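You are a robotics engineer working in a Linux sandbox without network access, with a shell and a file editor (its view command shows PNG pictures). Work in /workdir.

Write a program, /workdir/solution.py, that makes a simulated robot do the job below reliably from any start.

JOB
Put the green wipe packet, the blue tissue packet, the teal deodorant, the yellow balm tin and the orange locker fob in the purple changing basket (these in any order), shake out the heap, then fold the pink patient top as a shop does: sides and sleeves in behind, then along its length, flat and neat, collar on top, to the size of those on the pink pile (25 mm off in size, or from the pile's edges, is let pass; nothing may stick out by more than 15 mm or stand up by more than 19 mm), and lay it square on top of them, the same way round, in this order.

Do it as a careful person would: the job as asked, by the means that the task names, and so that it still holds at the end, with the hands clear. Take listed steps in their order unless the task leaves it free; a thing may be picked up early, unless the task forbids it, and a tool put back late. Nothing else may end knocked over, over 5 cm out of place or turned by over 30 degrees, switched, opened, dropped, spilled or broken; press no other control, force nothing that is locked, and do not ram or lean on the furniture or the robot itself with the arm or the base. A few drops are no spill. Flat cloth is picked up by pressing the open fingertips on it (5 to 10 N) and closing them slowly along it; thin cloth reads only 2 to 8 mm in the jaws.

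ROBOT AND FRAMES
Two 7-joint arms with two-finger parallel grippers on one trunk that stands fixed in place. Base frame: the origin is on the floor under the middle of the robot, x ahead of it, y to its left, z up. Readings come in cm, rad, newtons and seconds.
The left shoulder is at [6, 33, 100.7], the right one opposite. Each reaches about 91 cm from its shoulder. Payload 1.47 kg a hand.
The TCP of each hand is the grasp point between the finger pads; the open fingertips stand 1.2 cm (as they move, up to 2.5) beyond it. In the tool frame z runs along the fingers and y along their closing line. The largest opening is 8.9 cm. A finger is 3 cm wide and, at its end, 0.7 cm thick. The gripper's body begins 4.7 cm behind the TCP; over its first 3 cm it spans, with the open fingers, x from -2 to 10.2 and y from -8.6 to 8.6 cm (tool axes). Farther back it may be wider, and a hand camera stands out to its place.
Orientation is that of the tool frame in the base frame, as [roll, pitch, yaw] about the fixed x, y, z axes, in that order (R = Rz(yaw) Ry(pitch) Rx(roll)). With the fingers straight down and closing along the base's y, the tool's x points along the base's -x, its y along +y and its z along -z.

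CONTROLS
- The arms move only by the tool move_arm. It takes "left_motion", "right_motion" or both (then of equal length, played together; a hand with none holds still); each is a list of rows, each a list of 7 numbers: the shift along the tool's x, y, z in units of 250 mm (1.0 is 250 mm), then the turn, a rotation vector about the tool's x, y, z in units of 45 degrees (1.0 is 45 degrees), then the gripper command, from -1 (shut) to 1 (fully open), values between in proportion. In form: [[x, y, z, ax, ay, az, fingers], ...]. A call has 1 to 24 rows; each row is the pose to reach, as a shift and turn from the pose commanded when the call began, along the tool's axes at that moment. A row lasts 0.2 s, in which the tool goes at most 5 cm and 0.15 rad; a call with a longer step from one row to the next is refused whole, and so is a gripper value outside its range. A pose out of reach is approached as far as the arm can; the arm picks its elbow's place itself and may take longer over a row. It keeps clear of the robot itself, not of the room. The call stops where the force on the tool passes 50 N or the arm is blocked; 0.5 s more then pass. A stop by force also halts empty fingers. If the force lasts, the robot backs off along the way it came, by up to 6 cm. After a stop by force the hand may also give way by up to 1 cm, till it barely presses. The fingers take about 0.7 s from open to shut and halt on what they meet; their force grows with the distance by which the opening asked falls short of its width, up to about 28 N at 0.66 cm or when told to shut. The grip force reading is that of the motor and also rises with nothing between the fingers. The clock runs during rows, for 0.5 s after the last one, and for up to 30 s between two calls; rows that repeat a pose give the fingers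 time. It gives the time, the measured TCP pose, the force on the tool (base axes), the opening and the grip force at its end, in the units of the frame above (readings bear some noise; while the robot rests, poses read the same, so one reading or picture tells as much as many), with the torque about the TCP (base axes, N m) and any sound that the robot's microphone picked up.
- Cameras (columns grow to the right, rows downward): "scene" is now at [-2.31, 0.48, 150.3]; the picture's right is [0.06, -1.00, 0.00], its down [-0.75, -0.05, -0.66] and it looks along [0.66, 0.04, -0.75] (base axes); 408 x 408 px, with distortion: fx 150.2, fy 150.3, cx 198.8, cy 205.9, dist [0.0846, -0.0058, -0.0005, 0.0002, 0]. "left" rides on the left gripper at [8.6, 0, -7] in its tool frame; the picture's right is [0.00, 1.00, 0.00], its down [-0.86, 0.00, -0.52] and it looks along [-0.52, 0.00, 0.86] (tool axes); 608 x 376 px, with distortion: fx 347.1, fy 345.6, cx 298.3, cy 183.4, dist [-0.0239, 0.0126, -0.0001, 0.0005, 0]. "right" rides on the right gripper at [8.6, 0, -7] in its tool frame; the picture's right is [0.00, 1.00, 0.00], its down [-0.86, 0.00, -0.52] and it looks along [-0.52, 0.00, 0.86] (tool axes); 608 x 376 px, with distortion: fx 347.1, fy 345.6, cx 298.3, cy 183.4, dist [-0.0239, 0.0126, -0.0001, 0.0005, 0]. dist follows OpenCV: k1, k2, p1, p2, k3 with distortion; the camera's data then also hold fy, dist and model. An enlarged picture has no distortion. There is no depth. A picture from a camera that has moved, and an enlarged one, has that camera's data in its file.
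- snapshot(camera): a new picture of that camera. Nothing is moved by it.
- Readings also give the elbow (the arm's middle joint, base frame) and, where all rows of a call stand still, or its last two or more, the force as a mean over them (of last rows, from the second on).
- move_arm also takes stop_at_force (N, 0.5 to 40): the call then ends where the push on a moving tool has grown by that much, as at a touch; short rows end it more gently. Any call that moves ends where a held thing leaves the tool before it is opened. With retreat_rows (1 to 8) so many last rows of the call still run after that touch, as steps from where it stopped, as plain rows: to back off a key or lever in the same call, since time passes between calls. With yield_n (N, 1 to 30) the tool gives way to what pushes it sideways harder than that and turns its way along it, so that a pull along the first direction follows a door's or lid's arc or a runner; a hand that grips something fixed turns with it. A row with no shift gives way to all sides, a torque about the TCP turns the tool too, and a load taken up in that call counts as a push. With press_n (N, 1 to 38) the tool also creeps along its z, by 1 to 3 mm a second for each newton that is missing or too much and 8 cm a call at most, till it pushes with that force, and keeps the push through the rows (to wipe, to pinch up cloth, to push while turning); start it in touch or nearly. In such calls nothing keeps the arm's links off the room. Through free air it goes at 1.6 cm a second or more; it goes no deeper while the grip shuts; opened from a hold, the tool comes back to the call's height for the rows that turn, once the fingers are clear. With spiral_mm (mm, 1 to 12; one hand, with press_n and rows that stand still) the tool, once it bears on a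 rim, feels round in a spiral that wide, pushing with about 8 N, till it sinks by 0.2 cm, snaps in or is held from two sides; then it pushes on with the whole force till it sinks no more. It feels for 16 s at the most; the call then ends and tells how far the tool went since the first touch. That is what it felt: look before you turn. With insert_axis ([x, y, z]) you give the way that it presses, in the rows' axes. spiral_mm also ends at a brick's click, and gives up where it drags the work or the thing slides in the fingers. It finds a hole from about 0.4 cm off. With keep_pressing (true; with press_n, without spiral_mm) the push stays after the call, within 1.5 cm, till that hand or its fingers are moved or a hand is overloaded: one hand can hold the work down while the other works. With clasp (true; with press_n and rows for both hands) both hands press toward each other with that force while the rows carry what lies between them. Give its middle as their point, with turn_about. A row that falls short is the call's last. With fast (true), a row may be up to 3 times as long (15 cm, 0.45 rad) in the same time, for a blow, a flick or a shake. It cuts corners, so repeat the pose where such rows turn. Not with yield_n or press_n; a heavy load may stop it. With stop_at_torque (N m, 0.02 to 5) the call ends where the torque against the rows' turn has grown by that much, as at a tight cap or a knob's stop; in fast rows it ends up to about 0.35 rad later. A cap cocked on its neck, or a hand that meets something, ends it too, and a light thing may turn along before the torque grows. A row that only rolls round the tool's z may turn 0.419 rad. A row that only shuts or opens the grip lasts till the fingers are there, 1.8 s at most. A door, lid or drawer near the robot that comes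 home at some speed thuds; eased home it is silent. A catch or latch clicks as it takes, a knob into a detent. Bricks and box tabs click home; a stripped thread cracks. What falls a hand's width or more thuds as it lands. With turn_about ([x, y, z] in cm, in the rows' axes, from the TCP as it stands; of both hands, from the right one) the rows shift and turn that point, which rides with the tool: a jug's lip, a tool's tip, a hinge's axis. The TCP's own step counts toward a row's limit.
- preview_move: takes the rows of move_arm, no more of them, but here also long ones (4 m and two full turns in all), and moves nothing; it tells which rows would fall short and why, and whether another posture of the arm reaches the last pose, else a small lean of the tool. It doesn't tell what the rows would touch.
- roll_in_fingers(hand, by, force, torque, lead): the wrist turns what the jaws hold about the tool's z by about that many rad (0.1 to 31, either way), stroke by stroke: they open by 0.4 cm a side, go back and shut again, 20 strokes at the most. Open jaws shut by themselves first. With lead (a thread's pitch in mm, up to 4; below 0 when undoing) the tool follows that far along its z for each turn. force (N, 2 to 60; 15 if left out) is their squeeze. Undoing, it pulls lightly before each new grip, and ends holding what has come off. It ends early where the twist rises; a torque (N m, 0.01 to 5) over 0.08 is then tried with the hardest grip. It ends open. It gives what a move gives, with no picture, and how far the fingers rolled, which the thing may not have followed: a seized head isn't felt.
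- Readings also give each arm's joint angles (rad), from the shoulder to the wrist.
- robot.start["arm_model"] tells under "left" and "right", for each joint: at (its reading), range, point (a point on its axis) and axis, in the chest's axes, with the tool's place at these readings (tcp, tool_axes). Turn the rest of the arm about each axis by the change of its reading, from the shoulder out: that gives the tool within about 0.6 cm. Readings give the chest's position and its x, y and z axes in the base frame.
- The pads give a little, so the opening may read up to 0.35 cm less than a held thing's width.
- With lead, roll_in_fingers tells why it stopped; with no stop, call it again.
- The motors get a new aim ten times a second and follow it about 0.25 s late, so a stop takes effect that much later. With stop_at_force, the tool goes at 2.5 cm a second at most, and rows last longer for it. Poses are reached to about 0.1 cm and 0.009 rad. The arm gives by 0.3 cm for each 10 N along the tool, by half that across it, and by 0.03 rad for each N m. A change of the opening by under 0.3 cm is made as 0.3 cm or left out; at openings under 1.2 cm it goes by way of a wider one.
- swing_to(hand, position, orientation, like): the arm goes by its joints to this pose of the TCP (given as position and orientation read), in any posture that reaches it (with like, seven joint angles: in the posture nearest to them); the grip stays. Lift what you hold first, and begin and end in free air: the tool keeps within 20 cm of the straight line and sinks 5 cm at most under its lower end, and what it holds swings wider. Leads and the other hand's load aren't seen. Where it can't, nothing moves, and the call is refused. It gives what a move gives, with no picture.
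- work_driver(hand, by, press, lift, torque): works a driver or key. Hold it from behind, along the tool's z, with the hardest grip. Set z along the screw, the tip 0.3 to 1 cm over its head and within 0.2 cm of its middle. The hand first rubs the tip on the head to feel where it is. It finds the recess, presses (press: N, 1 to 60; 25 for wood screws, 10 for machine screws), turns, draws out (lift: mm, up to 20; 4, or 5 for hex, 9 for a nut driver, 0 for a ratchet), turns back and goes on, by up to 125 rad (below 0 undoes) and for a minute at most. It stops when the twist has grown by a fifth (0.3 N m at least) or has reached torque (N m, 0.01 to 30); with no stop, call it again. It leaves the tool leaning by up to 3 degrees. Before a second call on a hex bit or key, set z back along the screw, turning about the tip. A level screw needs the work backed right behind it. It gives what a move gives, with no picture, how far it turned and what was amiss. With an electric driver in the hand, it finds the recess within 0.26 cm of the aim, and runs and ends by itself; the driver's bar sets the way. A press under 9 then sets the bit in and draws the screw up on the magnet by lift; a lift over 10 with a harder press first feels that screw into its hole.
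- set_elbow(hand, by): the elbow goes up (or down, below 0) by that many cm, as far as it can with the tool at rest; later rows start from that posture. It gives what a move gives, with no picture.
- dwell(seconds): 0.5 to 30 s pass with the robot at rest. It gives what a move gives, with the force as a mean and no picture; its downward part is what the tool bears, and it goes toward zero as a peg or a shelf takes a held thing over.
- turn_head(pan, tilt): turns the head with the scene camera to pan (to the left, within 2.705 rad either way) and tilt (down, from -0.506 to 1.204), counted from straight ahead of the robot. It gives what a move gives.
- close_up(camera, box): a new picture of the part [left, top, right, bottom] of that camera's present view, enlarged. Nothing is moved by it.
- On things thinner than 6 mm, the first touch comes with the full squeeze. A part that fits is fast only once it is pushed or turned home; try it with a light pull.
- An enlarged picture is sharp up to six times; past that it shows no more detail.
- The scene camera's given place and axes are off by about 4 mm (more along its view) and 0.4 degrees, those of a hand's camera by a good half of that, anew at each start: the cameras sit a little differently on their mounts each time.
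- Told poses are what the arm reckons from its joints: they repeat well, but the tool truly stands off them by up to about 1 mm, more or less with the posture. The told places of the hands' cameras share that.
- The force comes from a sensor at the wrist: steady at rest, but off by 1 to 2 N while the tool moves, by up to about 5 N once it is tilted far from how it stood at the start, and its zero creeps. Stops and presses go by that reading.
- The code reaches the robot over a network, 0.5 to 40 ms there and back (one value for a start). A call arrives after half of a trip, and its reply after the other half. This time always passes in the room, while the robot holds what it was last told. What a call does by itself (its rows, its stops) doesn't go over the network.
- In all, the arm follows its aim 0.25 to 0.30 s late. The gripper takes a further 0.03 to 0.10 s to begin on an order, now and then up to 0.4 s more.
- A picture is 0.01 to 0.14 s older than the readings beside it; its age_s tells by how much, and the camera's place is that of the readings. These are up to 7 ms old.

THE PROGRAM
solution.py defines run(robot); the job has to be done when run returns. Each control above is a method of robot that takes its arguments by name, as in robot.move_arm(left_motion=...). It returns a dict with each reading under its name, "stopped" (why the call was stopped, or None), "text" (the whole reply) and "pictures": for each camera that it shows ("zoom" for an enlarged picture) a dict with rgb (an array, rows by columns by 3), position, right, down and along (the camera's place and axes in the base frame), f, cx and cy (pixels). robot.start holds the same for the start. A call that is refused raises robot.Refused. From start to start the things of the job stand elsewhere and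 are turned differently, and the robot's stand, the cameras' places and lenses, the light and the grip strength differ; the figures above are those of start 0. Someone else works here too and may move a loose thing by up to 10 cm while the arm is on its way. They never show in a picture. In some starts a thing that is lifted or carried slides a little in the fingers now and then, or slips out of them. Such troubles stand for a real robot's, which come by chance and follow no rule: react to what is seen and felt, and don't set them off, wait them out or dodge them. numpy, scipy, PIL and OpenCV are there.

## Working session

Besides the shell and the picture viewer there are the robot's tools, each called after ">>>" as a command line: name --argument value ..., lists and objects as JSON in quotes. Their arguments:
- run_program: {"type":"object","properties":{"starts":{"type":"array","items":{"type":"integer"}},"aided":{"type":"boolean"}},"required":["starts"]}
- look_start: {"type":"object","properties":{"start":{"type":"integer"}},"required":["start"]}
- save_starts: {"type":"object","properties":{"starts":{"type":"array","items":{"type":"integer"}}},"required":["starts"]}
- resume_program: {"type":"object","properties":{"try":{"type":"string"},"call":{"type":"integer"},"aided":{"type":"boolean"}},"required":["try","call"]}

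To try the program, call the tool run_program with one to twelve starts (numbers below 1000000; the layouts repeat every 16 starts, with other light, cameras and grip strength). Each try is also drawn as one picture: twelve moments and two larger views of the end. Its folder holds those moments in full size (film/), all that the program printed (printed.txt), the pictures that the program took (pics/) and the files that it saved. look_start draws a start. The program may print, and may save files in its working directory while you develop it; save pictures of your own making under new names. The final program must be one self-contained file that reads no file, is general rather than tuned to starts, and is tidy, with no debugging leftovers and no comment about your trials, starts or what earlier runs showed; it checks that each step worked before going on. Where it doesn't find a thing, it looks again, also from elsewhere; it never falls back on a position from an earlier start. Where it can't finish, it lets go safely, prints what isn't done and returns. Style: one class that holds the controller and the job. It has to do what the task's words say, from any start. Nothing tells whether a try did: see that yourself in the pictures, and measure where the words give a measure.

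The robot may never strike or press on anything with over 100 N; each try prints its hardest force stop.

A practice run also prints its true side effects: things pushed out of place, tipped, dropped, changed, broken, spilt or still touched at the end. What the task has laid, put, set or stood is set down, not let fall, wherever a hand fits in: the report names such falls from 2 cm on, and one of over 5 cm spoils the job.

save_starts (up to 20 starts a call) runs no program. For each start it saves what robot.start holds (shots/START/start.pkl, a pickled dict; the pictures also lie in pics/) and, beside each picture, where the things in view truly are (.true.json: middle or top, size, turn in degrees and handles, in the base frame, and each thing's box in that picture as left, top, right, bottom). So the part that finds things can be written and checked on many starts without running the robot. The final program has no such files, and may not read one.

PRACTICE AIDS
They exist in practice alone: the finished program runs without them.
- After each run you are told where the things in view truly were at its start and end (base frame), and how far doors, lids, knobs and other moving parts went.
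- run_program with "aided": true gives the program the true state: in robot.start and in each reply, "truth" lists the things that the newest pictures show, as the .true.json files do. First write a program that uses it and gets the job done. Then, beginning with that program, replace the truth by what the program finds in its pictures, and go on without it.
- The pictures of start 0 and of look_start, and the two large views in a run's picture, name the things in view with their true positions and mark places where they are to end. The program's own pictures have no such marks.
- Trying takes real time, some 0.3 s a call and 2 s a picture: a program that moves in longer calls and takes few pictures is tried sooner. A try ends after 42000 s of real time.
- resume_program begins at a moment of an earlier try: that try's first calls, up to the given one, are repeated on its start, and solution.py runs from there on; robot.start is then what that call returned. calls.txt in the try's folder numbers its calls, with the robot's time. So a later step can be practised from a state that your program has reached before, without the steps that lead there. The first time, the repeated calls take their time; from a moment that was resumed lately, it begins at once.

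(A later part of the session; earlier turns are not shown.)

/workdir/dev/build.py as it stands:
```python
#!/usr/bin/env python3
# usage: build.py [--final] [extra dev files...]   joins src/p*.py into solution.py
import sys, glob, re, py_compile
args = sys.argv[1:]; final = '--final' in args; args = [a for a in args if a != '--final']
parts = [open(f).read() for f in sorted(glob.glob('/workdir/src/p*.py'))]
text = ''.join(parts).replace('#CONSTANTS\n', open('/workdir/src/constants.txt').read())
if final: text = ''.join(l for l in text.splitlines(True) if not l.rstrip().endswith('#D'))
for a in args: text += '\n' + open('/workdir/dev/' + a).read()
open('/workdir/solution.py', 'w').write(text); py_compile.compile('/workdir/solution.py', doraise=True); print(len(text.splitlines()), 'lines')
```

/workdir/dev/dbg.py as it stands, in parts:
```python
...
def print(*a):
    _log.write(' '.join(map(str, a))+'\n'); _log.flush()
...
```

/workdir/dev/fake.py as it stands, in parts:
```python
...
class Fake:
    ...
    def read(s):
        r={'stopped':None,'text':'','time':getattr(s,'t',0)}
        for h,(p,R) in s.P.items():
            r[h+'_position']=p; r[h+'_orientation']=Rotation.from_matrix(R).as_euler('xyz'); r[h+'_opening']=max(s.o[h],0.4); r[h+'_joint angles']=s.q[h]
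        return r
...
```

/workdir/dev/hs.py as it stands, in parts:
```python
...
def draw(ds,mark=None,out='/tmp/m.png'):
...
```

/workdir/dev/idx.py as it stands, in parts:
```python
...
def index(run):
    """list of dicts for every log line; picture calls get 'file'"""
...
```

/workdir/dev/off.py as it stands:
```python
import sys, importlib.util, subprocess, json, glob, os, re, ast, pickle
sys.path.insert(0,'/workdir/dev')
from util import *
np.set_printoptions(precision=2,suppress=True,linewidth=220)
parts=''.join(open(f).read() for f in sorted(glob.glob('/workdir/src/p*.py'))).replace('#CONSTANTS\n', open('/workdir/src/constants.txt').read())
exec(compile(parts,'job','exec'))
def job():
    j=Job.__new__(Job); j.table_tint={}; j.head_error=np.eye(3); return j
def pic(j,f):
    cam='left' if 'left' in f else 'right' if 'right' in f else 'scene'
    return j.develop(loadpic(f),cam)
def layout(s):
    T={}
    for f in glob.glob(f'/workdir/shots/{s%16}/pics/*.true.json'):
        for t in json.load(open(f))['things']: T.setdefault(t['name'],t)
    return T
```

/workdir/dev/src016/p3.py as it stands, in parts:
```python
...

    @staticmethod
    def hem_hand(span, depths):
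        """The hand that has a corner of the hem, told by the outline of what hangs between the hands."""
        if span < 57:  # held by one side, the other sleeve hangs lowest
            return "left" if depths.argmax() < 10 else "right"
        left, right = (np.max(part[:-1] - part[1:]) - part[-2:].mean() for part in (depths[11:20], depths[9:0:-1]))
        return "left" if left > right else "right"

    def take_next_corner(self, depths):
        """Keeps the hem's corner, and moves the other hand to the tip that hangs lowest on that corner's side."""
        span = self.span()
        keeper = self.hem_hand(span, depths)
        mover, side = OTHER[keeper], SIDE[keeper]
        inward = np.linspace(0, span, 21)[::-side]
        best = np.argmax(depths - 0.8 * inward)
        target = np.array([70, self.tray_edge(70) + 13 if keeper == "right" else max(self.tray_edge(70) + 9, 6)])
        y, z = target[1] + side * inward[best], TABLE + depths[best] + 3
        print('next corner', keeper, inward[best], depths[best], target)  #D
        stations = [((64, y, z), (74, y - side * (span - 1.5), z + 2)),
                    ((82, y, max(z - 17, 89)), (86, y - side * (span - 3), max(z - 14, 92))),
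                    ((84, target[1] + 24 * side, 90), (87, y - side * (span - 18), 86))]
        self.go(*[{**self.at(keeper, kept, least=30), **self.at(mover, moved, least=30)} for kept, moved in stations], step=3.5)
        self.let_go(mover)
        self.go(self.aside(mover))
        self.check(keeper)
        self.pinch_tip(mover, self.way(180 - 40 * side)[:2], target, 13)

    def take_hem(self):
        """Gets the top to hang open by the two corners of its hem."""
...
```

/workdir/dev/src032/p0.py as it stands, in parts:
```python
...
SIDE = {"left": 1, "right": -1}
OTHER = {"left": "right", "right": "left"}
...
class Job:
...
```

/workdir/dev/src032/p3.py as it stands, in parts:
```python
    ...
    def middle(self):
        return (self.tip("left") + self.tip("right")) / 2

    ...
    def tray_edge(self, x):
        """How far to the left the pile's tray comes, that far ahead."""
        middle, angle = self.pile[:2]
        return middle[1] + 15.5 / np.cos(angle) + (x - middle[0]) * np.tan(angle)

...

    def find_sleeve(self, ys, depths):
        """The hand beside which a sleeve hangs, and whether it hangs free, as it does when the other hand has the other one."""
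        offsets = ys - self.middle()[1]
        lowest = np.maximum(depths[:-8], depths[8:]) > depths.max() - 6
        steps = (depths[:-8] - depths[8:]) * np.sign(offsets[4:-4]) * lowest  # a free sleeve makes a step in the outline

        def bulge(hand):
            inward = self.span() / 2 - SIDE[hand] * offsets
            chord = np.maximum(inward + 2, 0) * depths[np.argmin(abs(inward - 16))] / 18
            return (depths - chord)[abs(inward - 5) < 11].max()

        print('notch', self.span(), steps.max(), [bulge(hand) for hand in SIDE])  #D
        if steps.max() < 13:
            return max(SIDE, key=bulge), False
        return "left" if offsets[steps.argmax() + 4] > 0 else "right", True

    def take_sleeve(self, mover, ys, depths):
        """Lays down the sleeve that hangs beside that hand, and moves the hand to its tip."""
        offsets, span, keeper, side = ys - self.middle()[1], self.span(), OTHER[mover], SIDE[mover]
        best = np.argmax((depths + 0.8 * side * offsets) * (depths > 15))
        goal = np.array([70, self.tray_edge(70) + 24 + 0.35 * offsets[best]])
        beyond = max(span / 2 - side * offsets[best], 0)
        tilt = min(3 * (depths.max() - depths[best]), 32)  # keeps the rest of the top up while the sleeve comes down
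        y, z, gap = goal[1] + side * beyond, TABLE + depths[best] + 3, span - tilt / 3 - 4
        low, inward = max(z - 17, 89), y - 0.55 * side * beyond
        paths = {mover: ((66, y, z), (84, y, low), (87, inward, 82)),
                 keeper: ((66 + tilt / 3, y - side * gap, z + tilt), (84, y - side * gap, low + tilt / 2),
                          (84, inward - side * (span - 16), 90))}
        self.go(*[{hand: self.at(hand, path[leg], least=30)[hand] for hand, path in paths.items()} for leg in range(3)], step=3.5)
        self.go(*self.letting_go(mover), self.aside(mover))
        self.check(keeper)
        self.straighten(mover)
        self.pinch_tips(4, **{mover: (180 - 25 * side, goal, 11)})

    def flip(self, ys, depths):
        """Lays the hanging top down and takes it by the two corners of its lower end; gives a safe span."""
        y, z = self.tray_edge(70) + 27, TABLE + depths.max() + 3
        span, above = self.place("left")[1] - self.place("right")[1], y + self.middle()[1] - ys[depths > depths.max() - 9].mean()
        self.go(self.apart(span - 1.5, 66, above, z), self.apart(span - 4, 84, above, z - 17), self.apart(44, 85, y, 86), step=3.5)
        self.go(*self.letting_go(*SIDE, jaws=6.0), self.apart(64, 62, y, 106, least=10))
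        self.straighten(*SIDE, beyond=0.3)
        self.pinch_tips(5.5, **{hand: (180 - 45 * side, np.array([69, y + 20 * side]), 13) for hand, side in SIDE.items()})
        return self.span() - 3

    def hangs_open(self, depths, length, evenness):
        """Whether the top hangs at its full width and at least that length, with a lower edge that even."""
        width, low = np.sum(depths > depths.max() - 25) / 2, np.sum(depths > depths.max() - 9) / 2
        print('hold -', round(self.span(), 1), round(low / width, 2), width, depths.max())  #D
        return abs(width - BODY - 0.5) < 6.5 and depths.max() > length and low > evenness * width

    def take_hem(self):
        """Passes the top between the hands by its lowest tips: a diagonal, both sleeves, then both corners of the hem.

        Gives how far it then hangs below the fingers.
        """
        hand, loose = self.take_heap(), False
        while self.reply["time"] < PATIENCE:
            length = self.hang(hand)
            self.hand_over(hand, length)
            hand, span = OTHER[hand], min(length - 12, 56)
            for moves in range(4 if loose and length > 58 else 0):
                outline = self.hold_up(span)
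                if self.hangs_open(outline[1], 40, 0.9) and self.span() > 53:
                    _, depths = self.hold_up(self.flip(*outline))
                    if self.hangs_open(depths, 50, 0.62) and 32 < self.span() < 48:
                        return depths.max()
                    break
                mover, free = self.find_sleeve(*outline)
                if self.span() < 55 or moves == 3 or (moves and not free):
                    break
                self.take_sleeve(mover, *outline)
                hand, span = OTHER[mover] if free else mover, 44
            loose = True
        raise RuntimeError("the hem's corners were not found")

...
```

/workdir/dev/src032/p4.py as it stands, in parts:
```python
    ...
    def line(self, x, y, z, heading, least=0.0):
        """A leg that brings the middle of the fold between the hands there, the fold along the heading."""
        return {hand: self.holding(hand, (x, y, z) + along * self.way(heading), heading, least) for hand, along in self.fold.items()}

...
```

```bash
cd /workdir/dev; python3 hs.py HN BH HS; cat fake.py | head -80
```

```text
Counter({'HN': 120, 'HSd': 67, 'SS': 62, 'HH': 40, 'BH': 17, 'HS': 10, '?S': 2, 'NS': 2})
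# dry run of the cloth stages against a robot that only keeps poses; checks row limits and reach
exec(open('/workdir/dev/off.py').read()); exec(open('/workdir/dev/dry.py').read())
from kin import Arm
class Fake:
    class Refused(Exception): pass
    def __init__(s):
        s.P={'left':(np.array([42,58,108.]),Job.tool(35,20)),'right':(np.array([42,-52,108.]),Job.tool(-28,20))}; s.o={'left':8.9,'right':8.9}; s.t=0; s.by={}
        s.arm={h:Arm(h) for h in s.P}; s.q={h:s.arm[h].ik(*s.P[h],[0,-.3,0,2.2,0,.8,0],500)[0] for h in s.P}; s.start=s.read()
    def read(s):
        r={'stopped':None,'text':'','time':getattr(s,'t',0)}
        for h,(p,R) in s.P.items():
            r[h+'_position']=p; r[h+'_orientation']=Rotation.from_matrix(R).as_euler('xyz'); r[h+'_opening']=max(s.o[h],0.4); r[h+'_joint angles']=s.q[h]
        return r
    def swing_to(s,hand,position,orientation,like):
        s.P[hand]=np.array(position),Rotation.from_euler('xyz',orientation).as_matrix(); s.q[hand]=s.arm[hand].ik(*s.P[hand],like,500)[0]; return s.read()
    def set_elbow(s,hand,by): return s.read()
    def snapshot(s,camera): return None
    def move_arm(s,fast=False,**kw):
        import inspect; who=[f.function for f in inspect.stack(0)[1:7] if f.function not in('play','go')][:2]
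        for h in s.P:
            rows=kw.get(h+'_motion')
            if rows is None: continue
            assert len(rows)<=24; p0,R0=s.P[h]; worst=0
            for row in rows:
                p=p0+R0@np.array(row[:3])*25; R=R0@Rotation.from_rotvec(np.array(row[3:6])*np.pi/4).as_matrix(); k=3 if fast else 1
                a,b=np.linalg.norm(p-s.P[h][0]),Rotation.from_matrix(s.P[h][1].T@R).magnitude()
                if a>5*k or b>0.15*k: print('REFUSED',who,h,a,b)
                s.P[h]=(p,R); s.o[h]=(row[6]+1)/2*8.9
                s.q[h],e=s.arm[h].ik(p,R,s.q[h],60)
                if e>worst: worst,wp,wq=e,p,s.q[h]
            if worst>0.3: print('  short',who,h,round(worst,1),wp,wq)
            n=len(rows)
        if fast and who[0]!='shake': print('fast',who,n)
        s.t+=n*0.2+0.5; s.by[who[0]]=round(s.by.get(who[0],0)+n*0.2+0.5,1); return s.read()
if __name__=='__main__':
    import builtins; P=builtins.print
    def print(*a):
        if a[0] in('REFUSED','  short','time','fast'): P(*a)
    PILES=[(74.3,-31.5,-2),(72.3,-19,9),(70,-24.8,2),(71.3,-23.3,-3),(72.2,-25.5,6),(75.2,-28.5,-4),(71.8,-30,6),(74.5,-29.6,-3),(72.1,-31,0),(72,-30.5,-3),(74.2,-21.6,1),(75.1,-23.7,11),(73.8,-28.8,-10),(74.4,-29.4,6),(74.6,-18.5,9),(73,-23.7,4)]
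    for n,pile in enumerate(PILES):
        if len(sys.argv)>1 and str(n) not in sys.argv[1:]: continue
        face=n%2==0; mirror=1 if n%4<2 else -1
        P(n,pile,face); r=Fake(); j=Dry(r); j.snapshot=lambda c:None; j.pile=(np.array(pile[:2]),np.radians(pile[2])); j.basket=(np.array([65,j.tray_edge(65)+66]),0); j.face=face; j.script(mirror); P('time',round(r.t))
```

View /tmp/m.png

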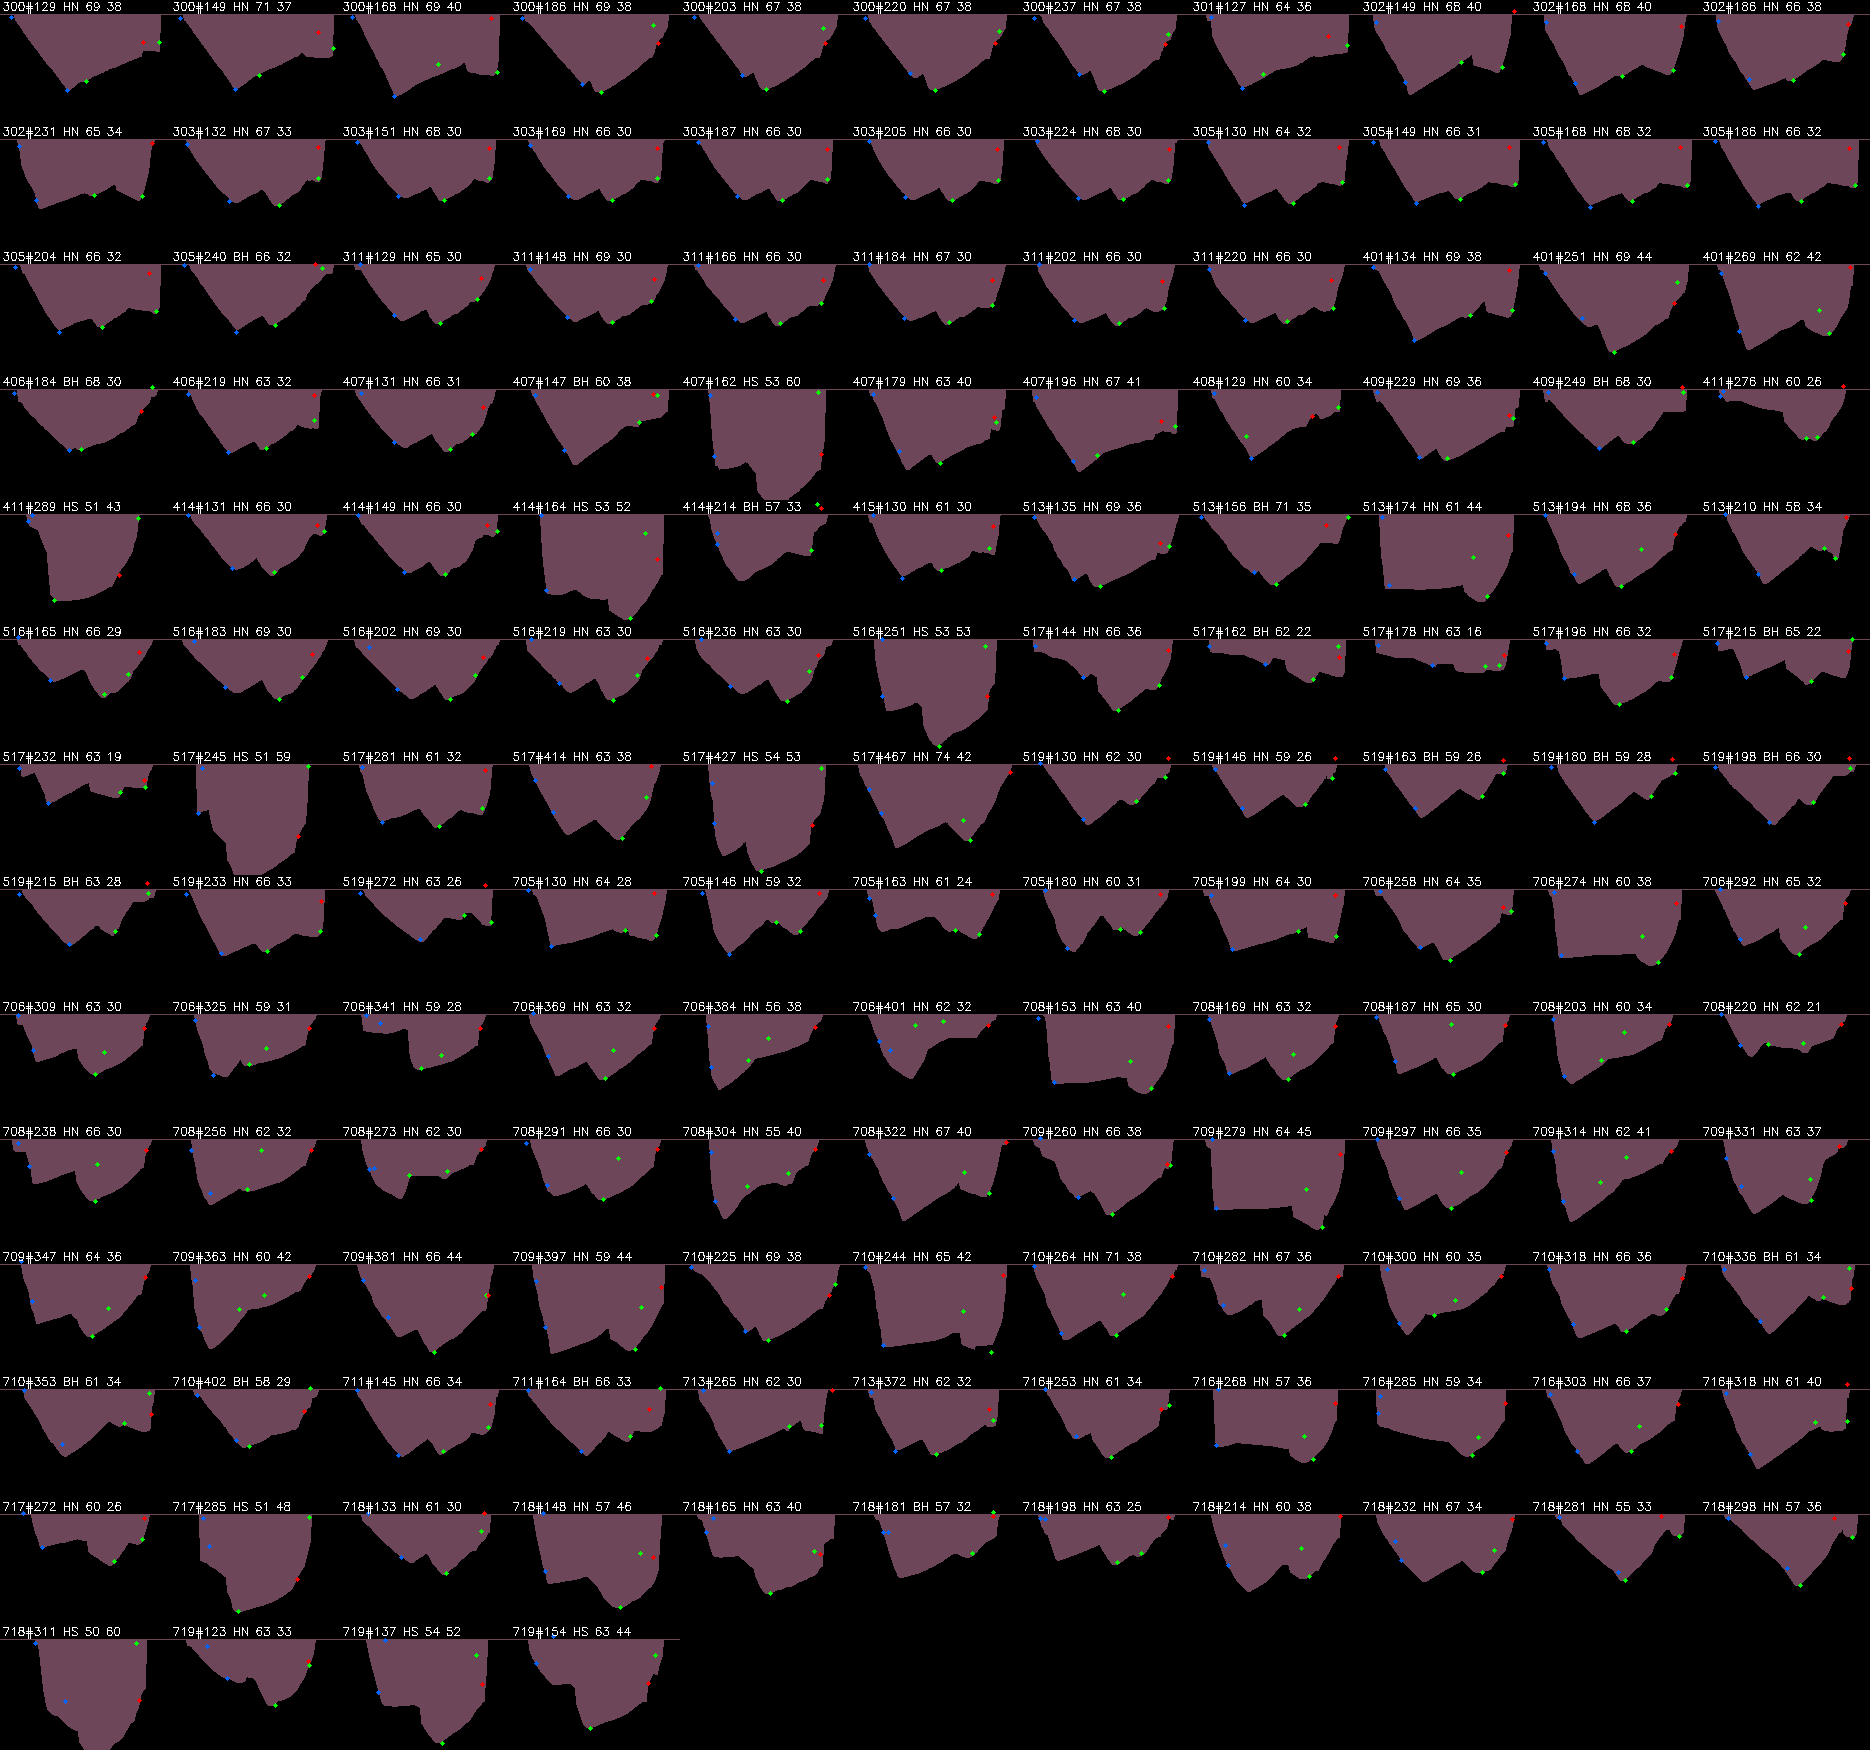

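```bash
cd /workdir/dev; cat > hs7.py <<'EOF'
from hs import *
import sys
def corner(depths):
    points = np.c_[np.arange(len(depths)) / 2, depths]
    tip = np.argmax(depths - 0.6 * points[:, 0] + 100 * (depths >= min(20, depths.max())))
    first = min(np.argmax(depths > 3), tip - 1)
    edge = points[first + 1:tip + 1] - (first / 2, 3)
    bend = edge @ (edge[-1, ::-1] * (-1, 1)) / np.linalg.norm(edge[-1])
    cuff = (depths[tip + 6:] - depths[tip:-6]).max()
    step=(depths[8:tip+5]-depths[:tip-3]).max(); rise=depths[tip]-depths[tip:tip+24].min()
    return depths[tip] + 1.6 * cuff - bend.max(), tip, cuff < 3 and (bend.min() < -1.5 or step>=20 and rise<=2.5), (cuff,-bend.min(),step,rise)
def policy(d):
    c={s:corner(d['depths'][::-s]) for s in(1,-1)}; hem=max(c,key=lambda s:c[s][0]); _,tip,sl,f=c[hem]; d['f']=f
    if sl: return hem,np.arange(len(d['off']))[::-hem][tip],True
    o=-hem*d['off']; return -hem,np.argmax((d['depths']+0.45*o)*(d['depths']>15)*(o>-5)),False
def mark(d,im,px):
    m,i,free=policy(d); cv2.circle(im,px(d['off'][i],d['depths'][i]),5,(0,255,255) if free else (255,255,255),1); cv2.line(im,px(d['off'][i],d['depths'][i]),px(m*d['span']/2,0),(0,255,255) if free else (200,200,200),1)
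    cv2.putText(im,'%.1f %.1f %.0f %.0f'%d['f'],(2,122),0,0.35,(200,200,200),1)
if __name__=='__main__':
    draw([d for d in D if d['kind'] in sys.argv[1:] and d['span']>55],mark)
EOF
python3 hs7.py HSd NS '?S'; cp /tmp/m.png /tmp/m1.png; python3 hs7.py HN BH HS
```

```text
(no output)
```

View /tmp/m1.png

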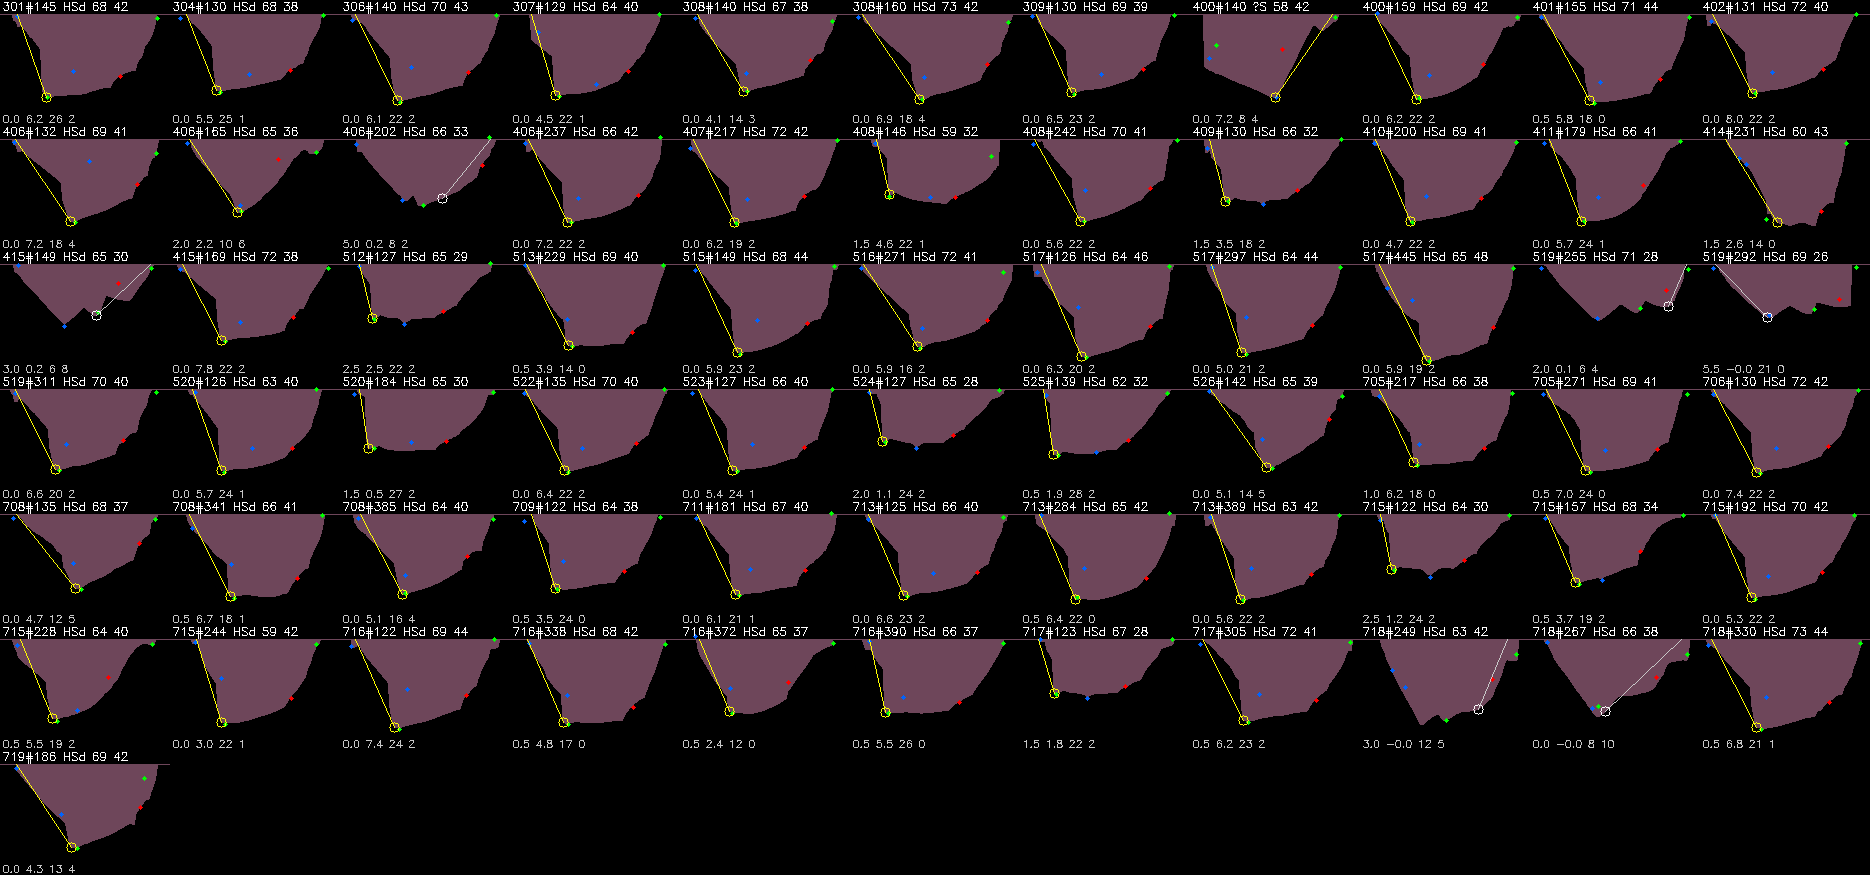

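View /tmp/m.png

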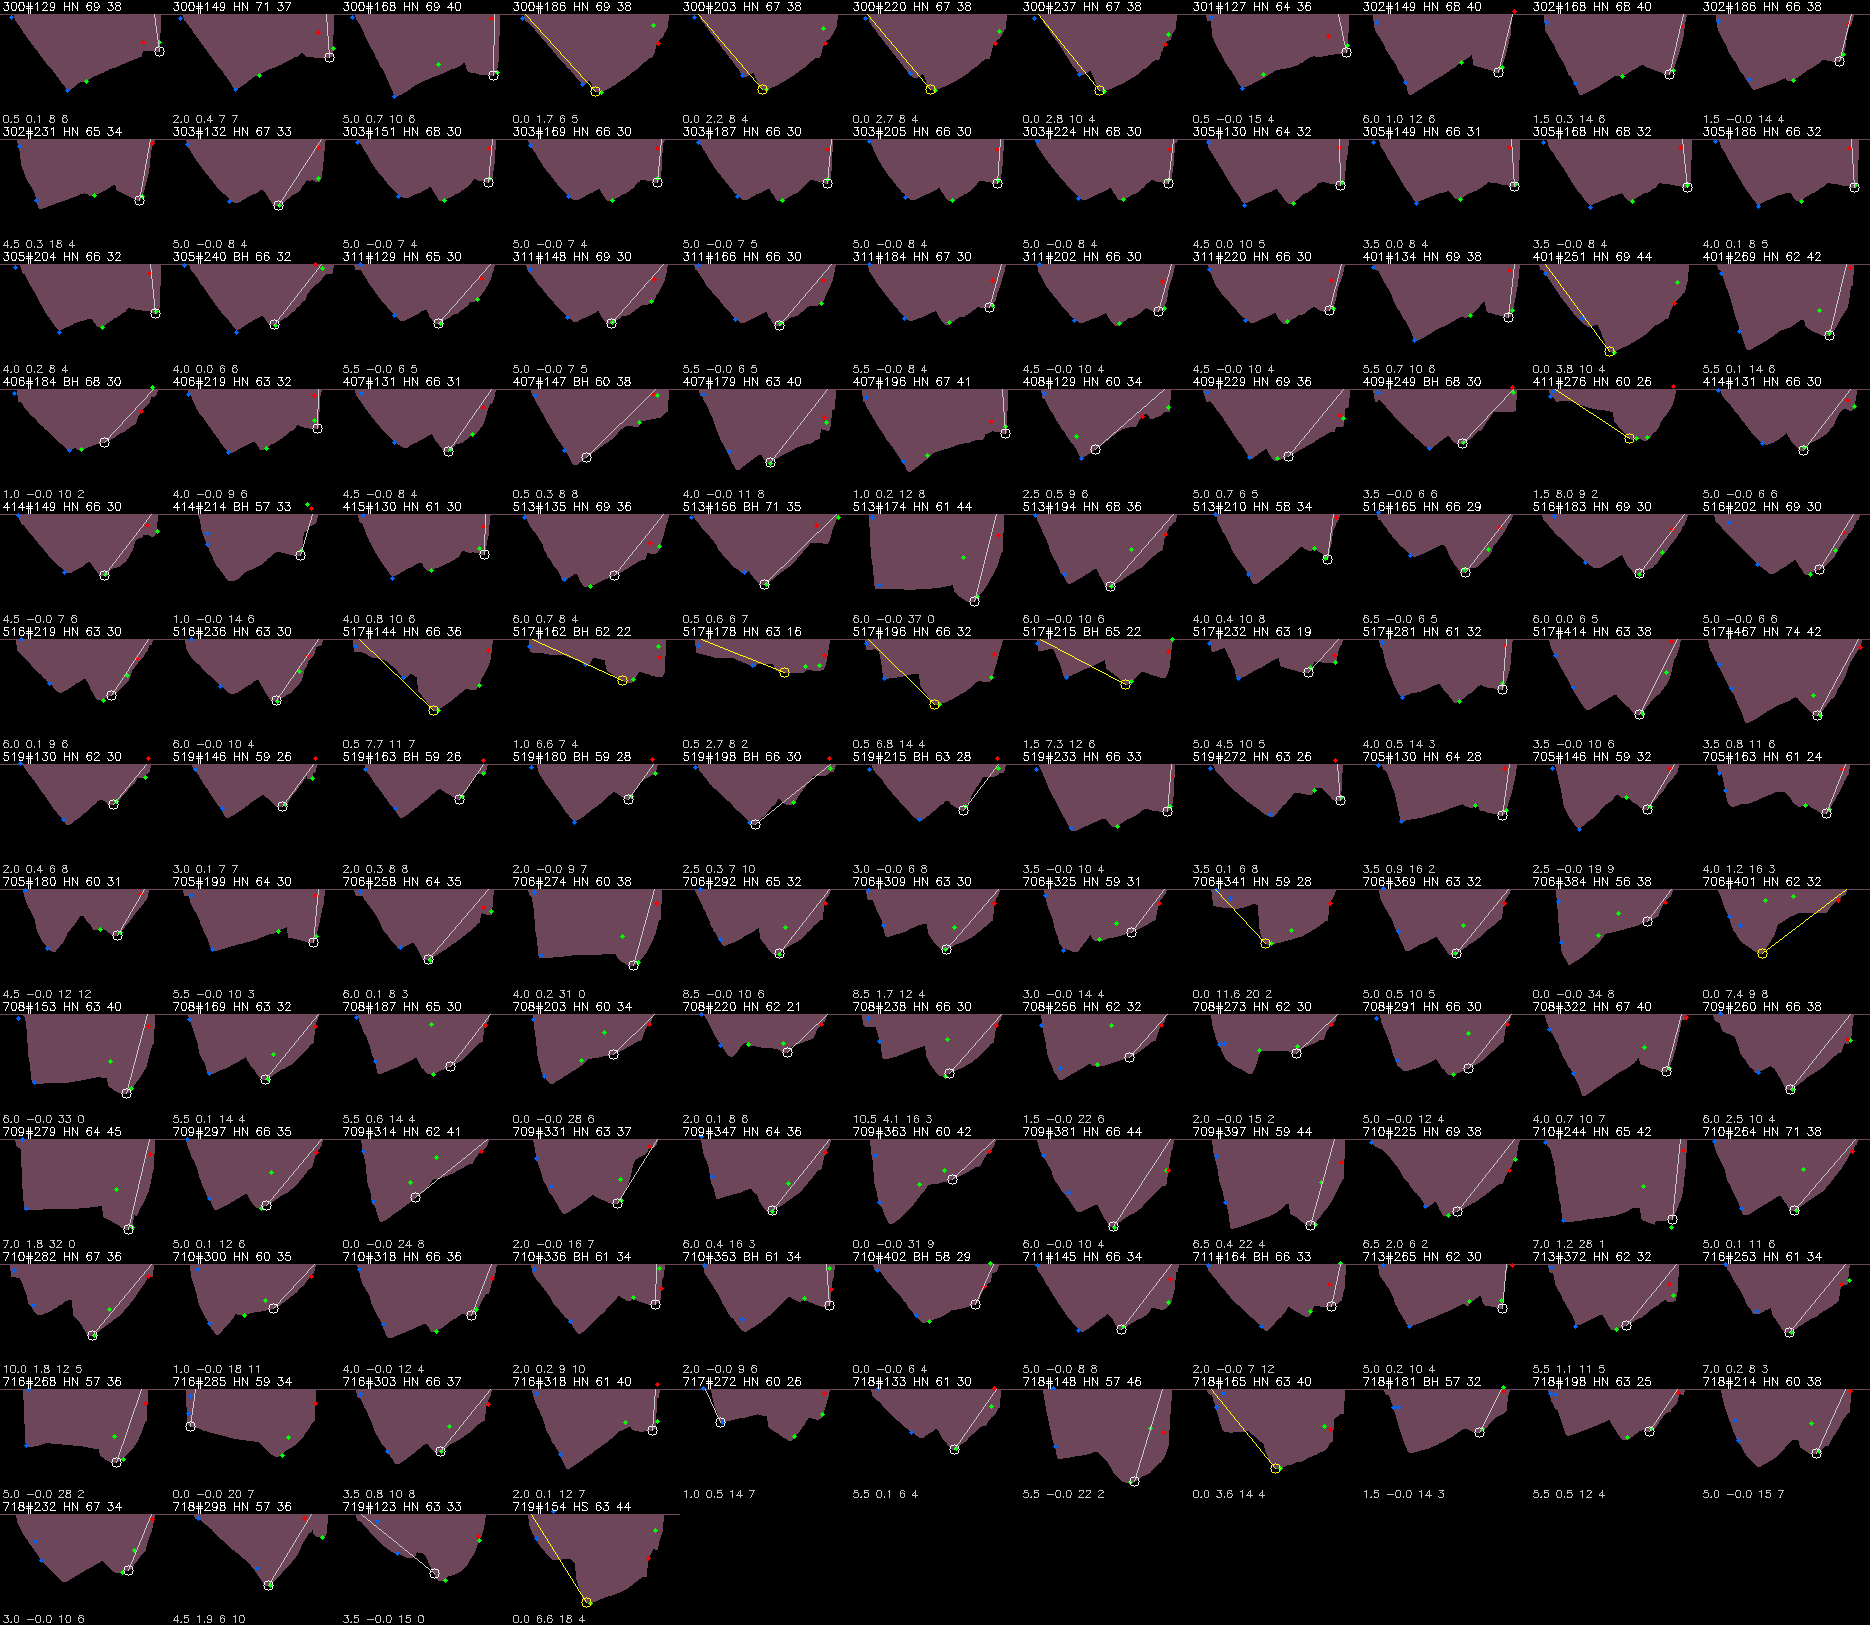

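```bash
cd /workdir; python3 - <<'EOF'
import re
s=open('src/p3.py').read()
a=s.index('    def find_sleeve'); b=s.index('        goal = np.array([70, self.tray_edge(70) + 24')
s=s[:a]+'''    @staticmethod
    def first_corner(depths):
        """Of an outline's first low corner: how much that end looks like the hem's, where it is, and if it is a sleeve's."""
        points = np.c_[np.arange(len(depths)) / 2, depths]
        corner = np.argmax(depths - 0.6 * points[:, 0] + 100 * (depths >= min(20, depths.max())))
        corner = np.clip(corner, 4, len(depths) - 7)
        start = min(np.argmax(depths > 3), corner - 1)
        flank = points[start + 1:corner + 1] - (start / 2, 3)
        bulge = flank @ (flank[-1, ::-1] * (-1, 1)) / np.linalg.norm(flank[-1])
        notch = (depths[corner + 6:] - depths[corner:-6]).max()  # a cuff that hangs farther along makes one
        sheer = (depths[8:corner + 5] - depths[:corner - 3]).max() >= 20 and depths[corner:corner + 24].min() > depths[corner] - 3
        return depths[corner] + 1.6 * notch - bulge.max(), corner, notch < 3 and (sheer or bulge.min() < -1.5)

    def find_sleeve(self, ys, depths):
        """The hand that is to move to a sleeve, and where in the outline the tip of that hangs."""
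        corners = {hand: self.first_corner(depths[::-side]) for hand, side in SIDE.items()}
        print('notch', corners)  #D
        at_hem = max(corners, key=corners.get)
        _, corner, of_sleeve = corners[at_hem]
        if of_sleeve:
            return at_hem, np.arange(len(ys))[::-SIDE[at_hem]][corner]
        away = SIDE[at_hem] * (self.middle()[1] - ys)
        return OTHER[at_hem], np.argmax(depths + 0.45 * away + 100 * (depths >= min(15, depths.max())) + 50 * (away > -5))

    def take_sleeve(self, mover, best, ys, depths):
        """Lays down the sleeve that hangs at that place of the outline, and moves the hand to its tip."""
        offsets, span, keeper, side = ys - self.middle()[1], self.span(), OTHER[mover], SIDE[mover]
'''+s[b:]
s=s.replace('''                mover, free = self.find_sleeve(*outline)
                if self.span() < 55 or moves == 3 or (moves and not free):
                    break
                self.take_sleeve(mover, *outline)
                hand, span = OTHER[mover] if free else mover, 44
''','''                mover, sleeve = self.find_sleeve(*outline)
                if self.span() < 55 or moves == 3 or (moves and mover == hand):
                    break
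                self.take_sleeve(mover, sleeve, *outline)
                hand, span = mover, 44
''')
a=s.index('    def take_sleeve'); b=s.index('    def flip')
s=s[:a]+s[a:b].replace('best','sleeve')+s[b:]
open('src/p3.py','w').write(s)
EOF
python3 dev/build.py dbg.py views.py x4.py
cd dev; cat > hs8.py <<'EOF'
from hs import *
import hs7,sys
sys.path.insert(0,'/workdir'); import solution as S
S.print=lambda *a:None
def policy(d):
    j=S.Job.__new__(S.Job); j.middle=lambda:d['mid']; m,i=j.find_sleeve(d['ys'],d['depths']); return S.SIDE[m],i
def isopen(d):
    j=S.Job.__new__(S.Job); j.span=lambda:d['span']; return j.hangs_open(d['depths'],40,0.9) and d['span']>53
def mark(d,im,px):
    m,i=policy(d); cv2.circle(im,px(d['off'][i],d['depths'][i]),5,(0,255,255),1); cv2.line(im,px(d['off'][i],d['depths'][i]),px(m*d['span']/2,0),(0,255,255),1)
print([(d['run'][-3:],d['n'],d['kind'],policy(d),hs7.policy(d)[:2]) for d in D if d['span']>55 and policy(d)!=hs7.policy(d)[:2]])
print('open but not SS',[(d['run'][-3:],d['n'],d['kind']) for d in D if isopen(d) and d['kind']!='SS'])
draw([d for d in D if d['kind']=='SS' and not isopen(d) or d['kind']!='SS' and isopen(d) or d['kind']!='HH' and d['span']<55],mark)
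EOF
python3 hs8.py; head -c 1500 ../runs/032_start718/calls.txt; ls ../runs/032_start718; cat rl.py | head -30
```

```text
1154 lines
[]
open but not SS []
1 3.6 s swing_to
2 7.2 s swing_to
3 8.4 s turn_head
4 8.4 s snapshot
5 8.4 s close_up
6 8.4 s close_up
7 11.0 s move_arm
8 11.1 s snapshot
9 14.4 s move_arm
10 15.9 s move_arm
11 15.9 s snapshot
12 18.1 s move_arm
13 18.2 s snapshot
14 19.7 s move_arm
15 19.7 s snapshot
16 21.9 s move_arm
17 21.9 s snapshot
18 23.8 s move_arm
19 23.8 s snapshot
20 26.4 s move_arm
21 27.5 s move_arm
22 30.7 s move_arm
23 30.8 s snapshot
24 33.7 s move_arm
25 34.7 s move_arm
26 35.6 s move_arm
27 38.2 s move_arm
28 38.2 s snapshot
29 39.6 s move_arm
30 39.6 s snapshot
31 41.6 s move_arm
32 41.6 s snapshot
33 42.8 s move_arm
34 42.8 s snapshot
35 45.4 s move_arm
36 47.7 s move_arm
37 49.9 s move_arm
38 49.9 s snapshot
39 52.7 s move_arm
40 53.6 s move_arm
41 54.8 s move_arm
42 57.1 s move_arm
43 57.1 s snapshot
44 58.5 s move_arm
45 58.5 s snapshot
46 59.5 s move_arm
47 59.6 s snapshot
48 62.2 s move_arm
49 63.9 s move_arm
50 66.7 s move_arm
51 66.7 s snapshot
52 69.5 s move_arm
53 70.5 s move_arm
54 71.7 s move_arm
55 74.2 s move_arm
56 74.2 s snapshot
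57 75.6 s move_arm
58 75.6 s snapshot
59 76.6 s move_arm
60 76.6 s snapshot
61 79.2 s move_arm
62 80.4 s move_arm
63 81.3 s move_arm
64 82.5 s move_arm
65 84.4 s move_arm
66 84.4 s snapshot
67 86.4 s move_arm
68 86.5 s snapshot
69 87.4 s move_arm
70 87.5 s snapshot
71 90.0 s move_arm
72 91.0 s move_arm
73 93.7 s move_arm
74 93.7 s snapshot
75 96.6 s move_arm
76 97.6 s move_arm
77 98.8 s move_arm
78 100.9 s move_arm
79 100.9 s snapshot
80 102.3 s calls.txt
film
film.png
log.txt
pics
printed.txt
solution.py
import sys, time; ARGS=sys.argv[1:]; __name__='x'
exec(open('/workdir/dev/necks.py').read())
for a in ARGS:
  for RUN in sorted(glob.glob(f'/workdir/runs/{a}*')):
    idx=index(RUN); S=state(idx); j=job()
    if not S: continue
    j.pile=(np.array(S['pile'][0]),S['pile'][1]); pic(j,[e for e in idx if 'file' in e and '_right' in e['file']][0]['file'])
    for v in [e for e in range(len(idx)) if idx[e]['line'].startswith('== views')]:
        ds=[e for e in idx[v:] if 'file' in e and '_right' in e['file']][:2]; P=[pic(j,e['file']) for e in ds]
        pre=[e for e in idx[:v] if 'file' in e][-1]; t=time.time()
        print(os.path.basename(RUN),ds[0]['n'],'top',round(ds[0].get('truth',{}).get('top_z',0)-78.3,1),end=' ')
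        if a=='029':
            j.look_down=lambda *a:pic(j,pre['file']); j.go=j.shifted=lambda *a:None; j.snapshot=lambda c:P[0]; print(j.lies_square())
        else: print(j.lies_flat(*P))
```

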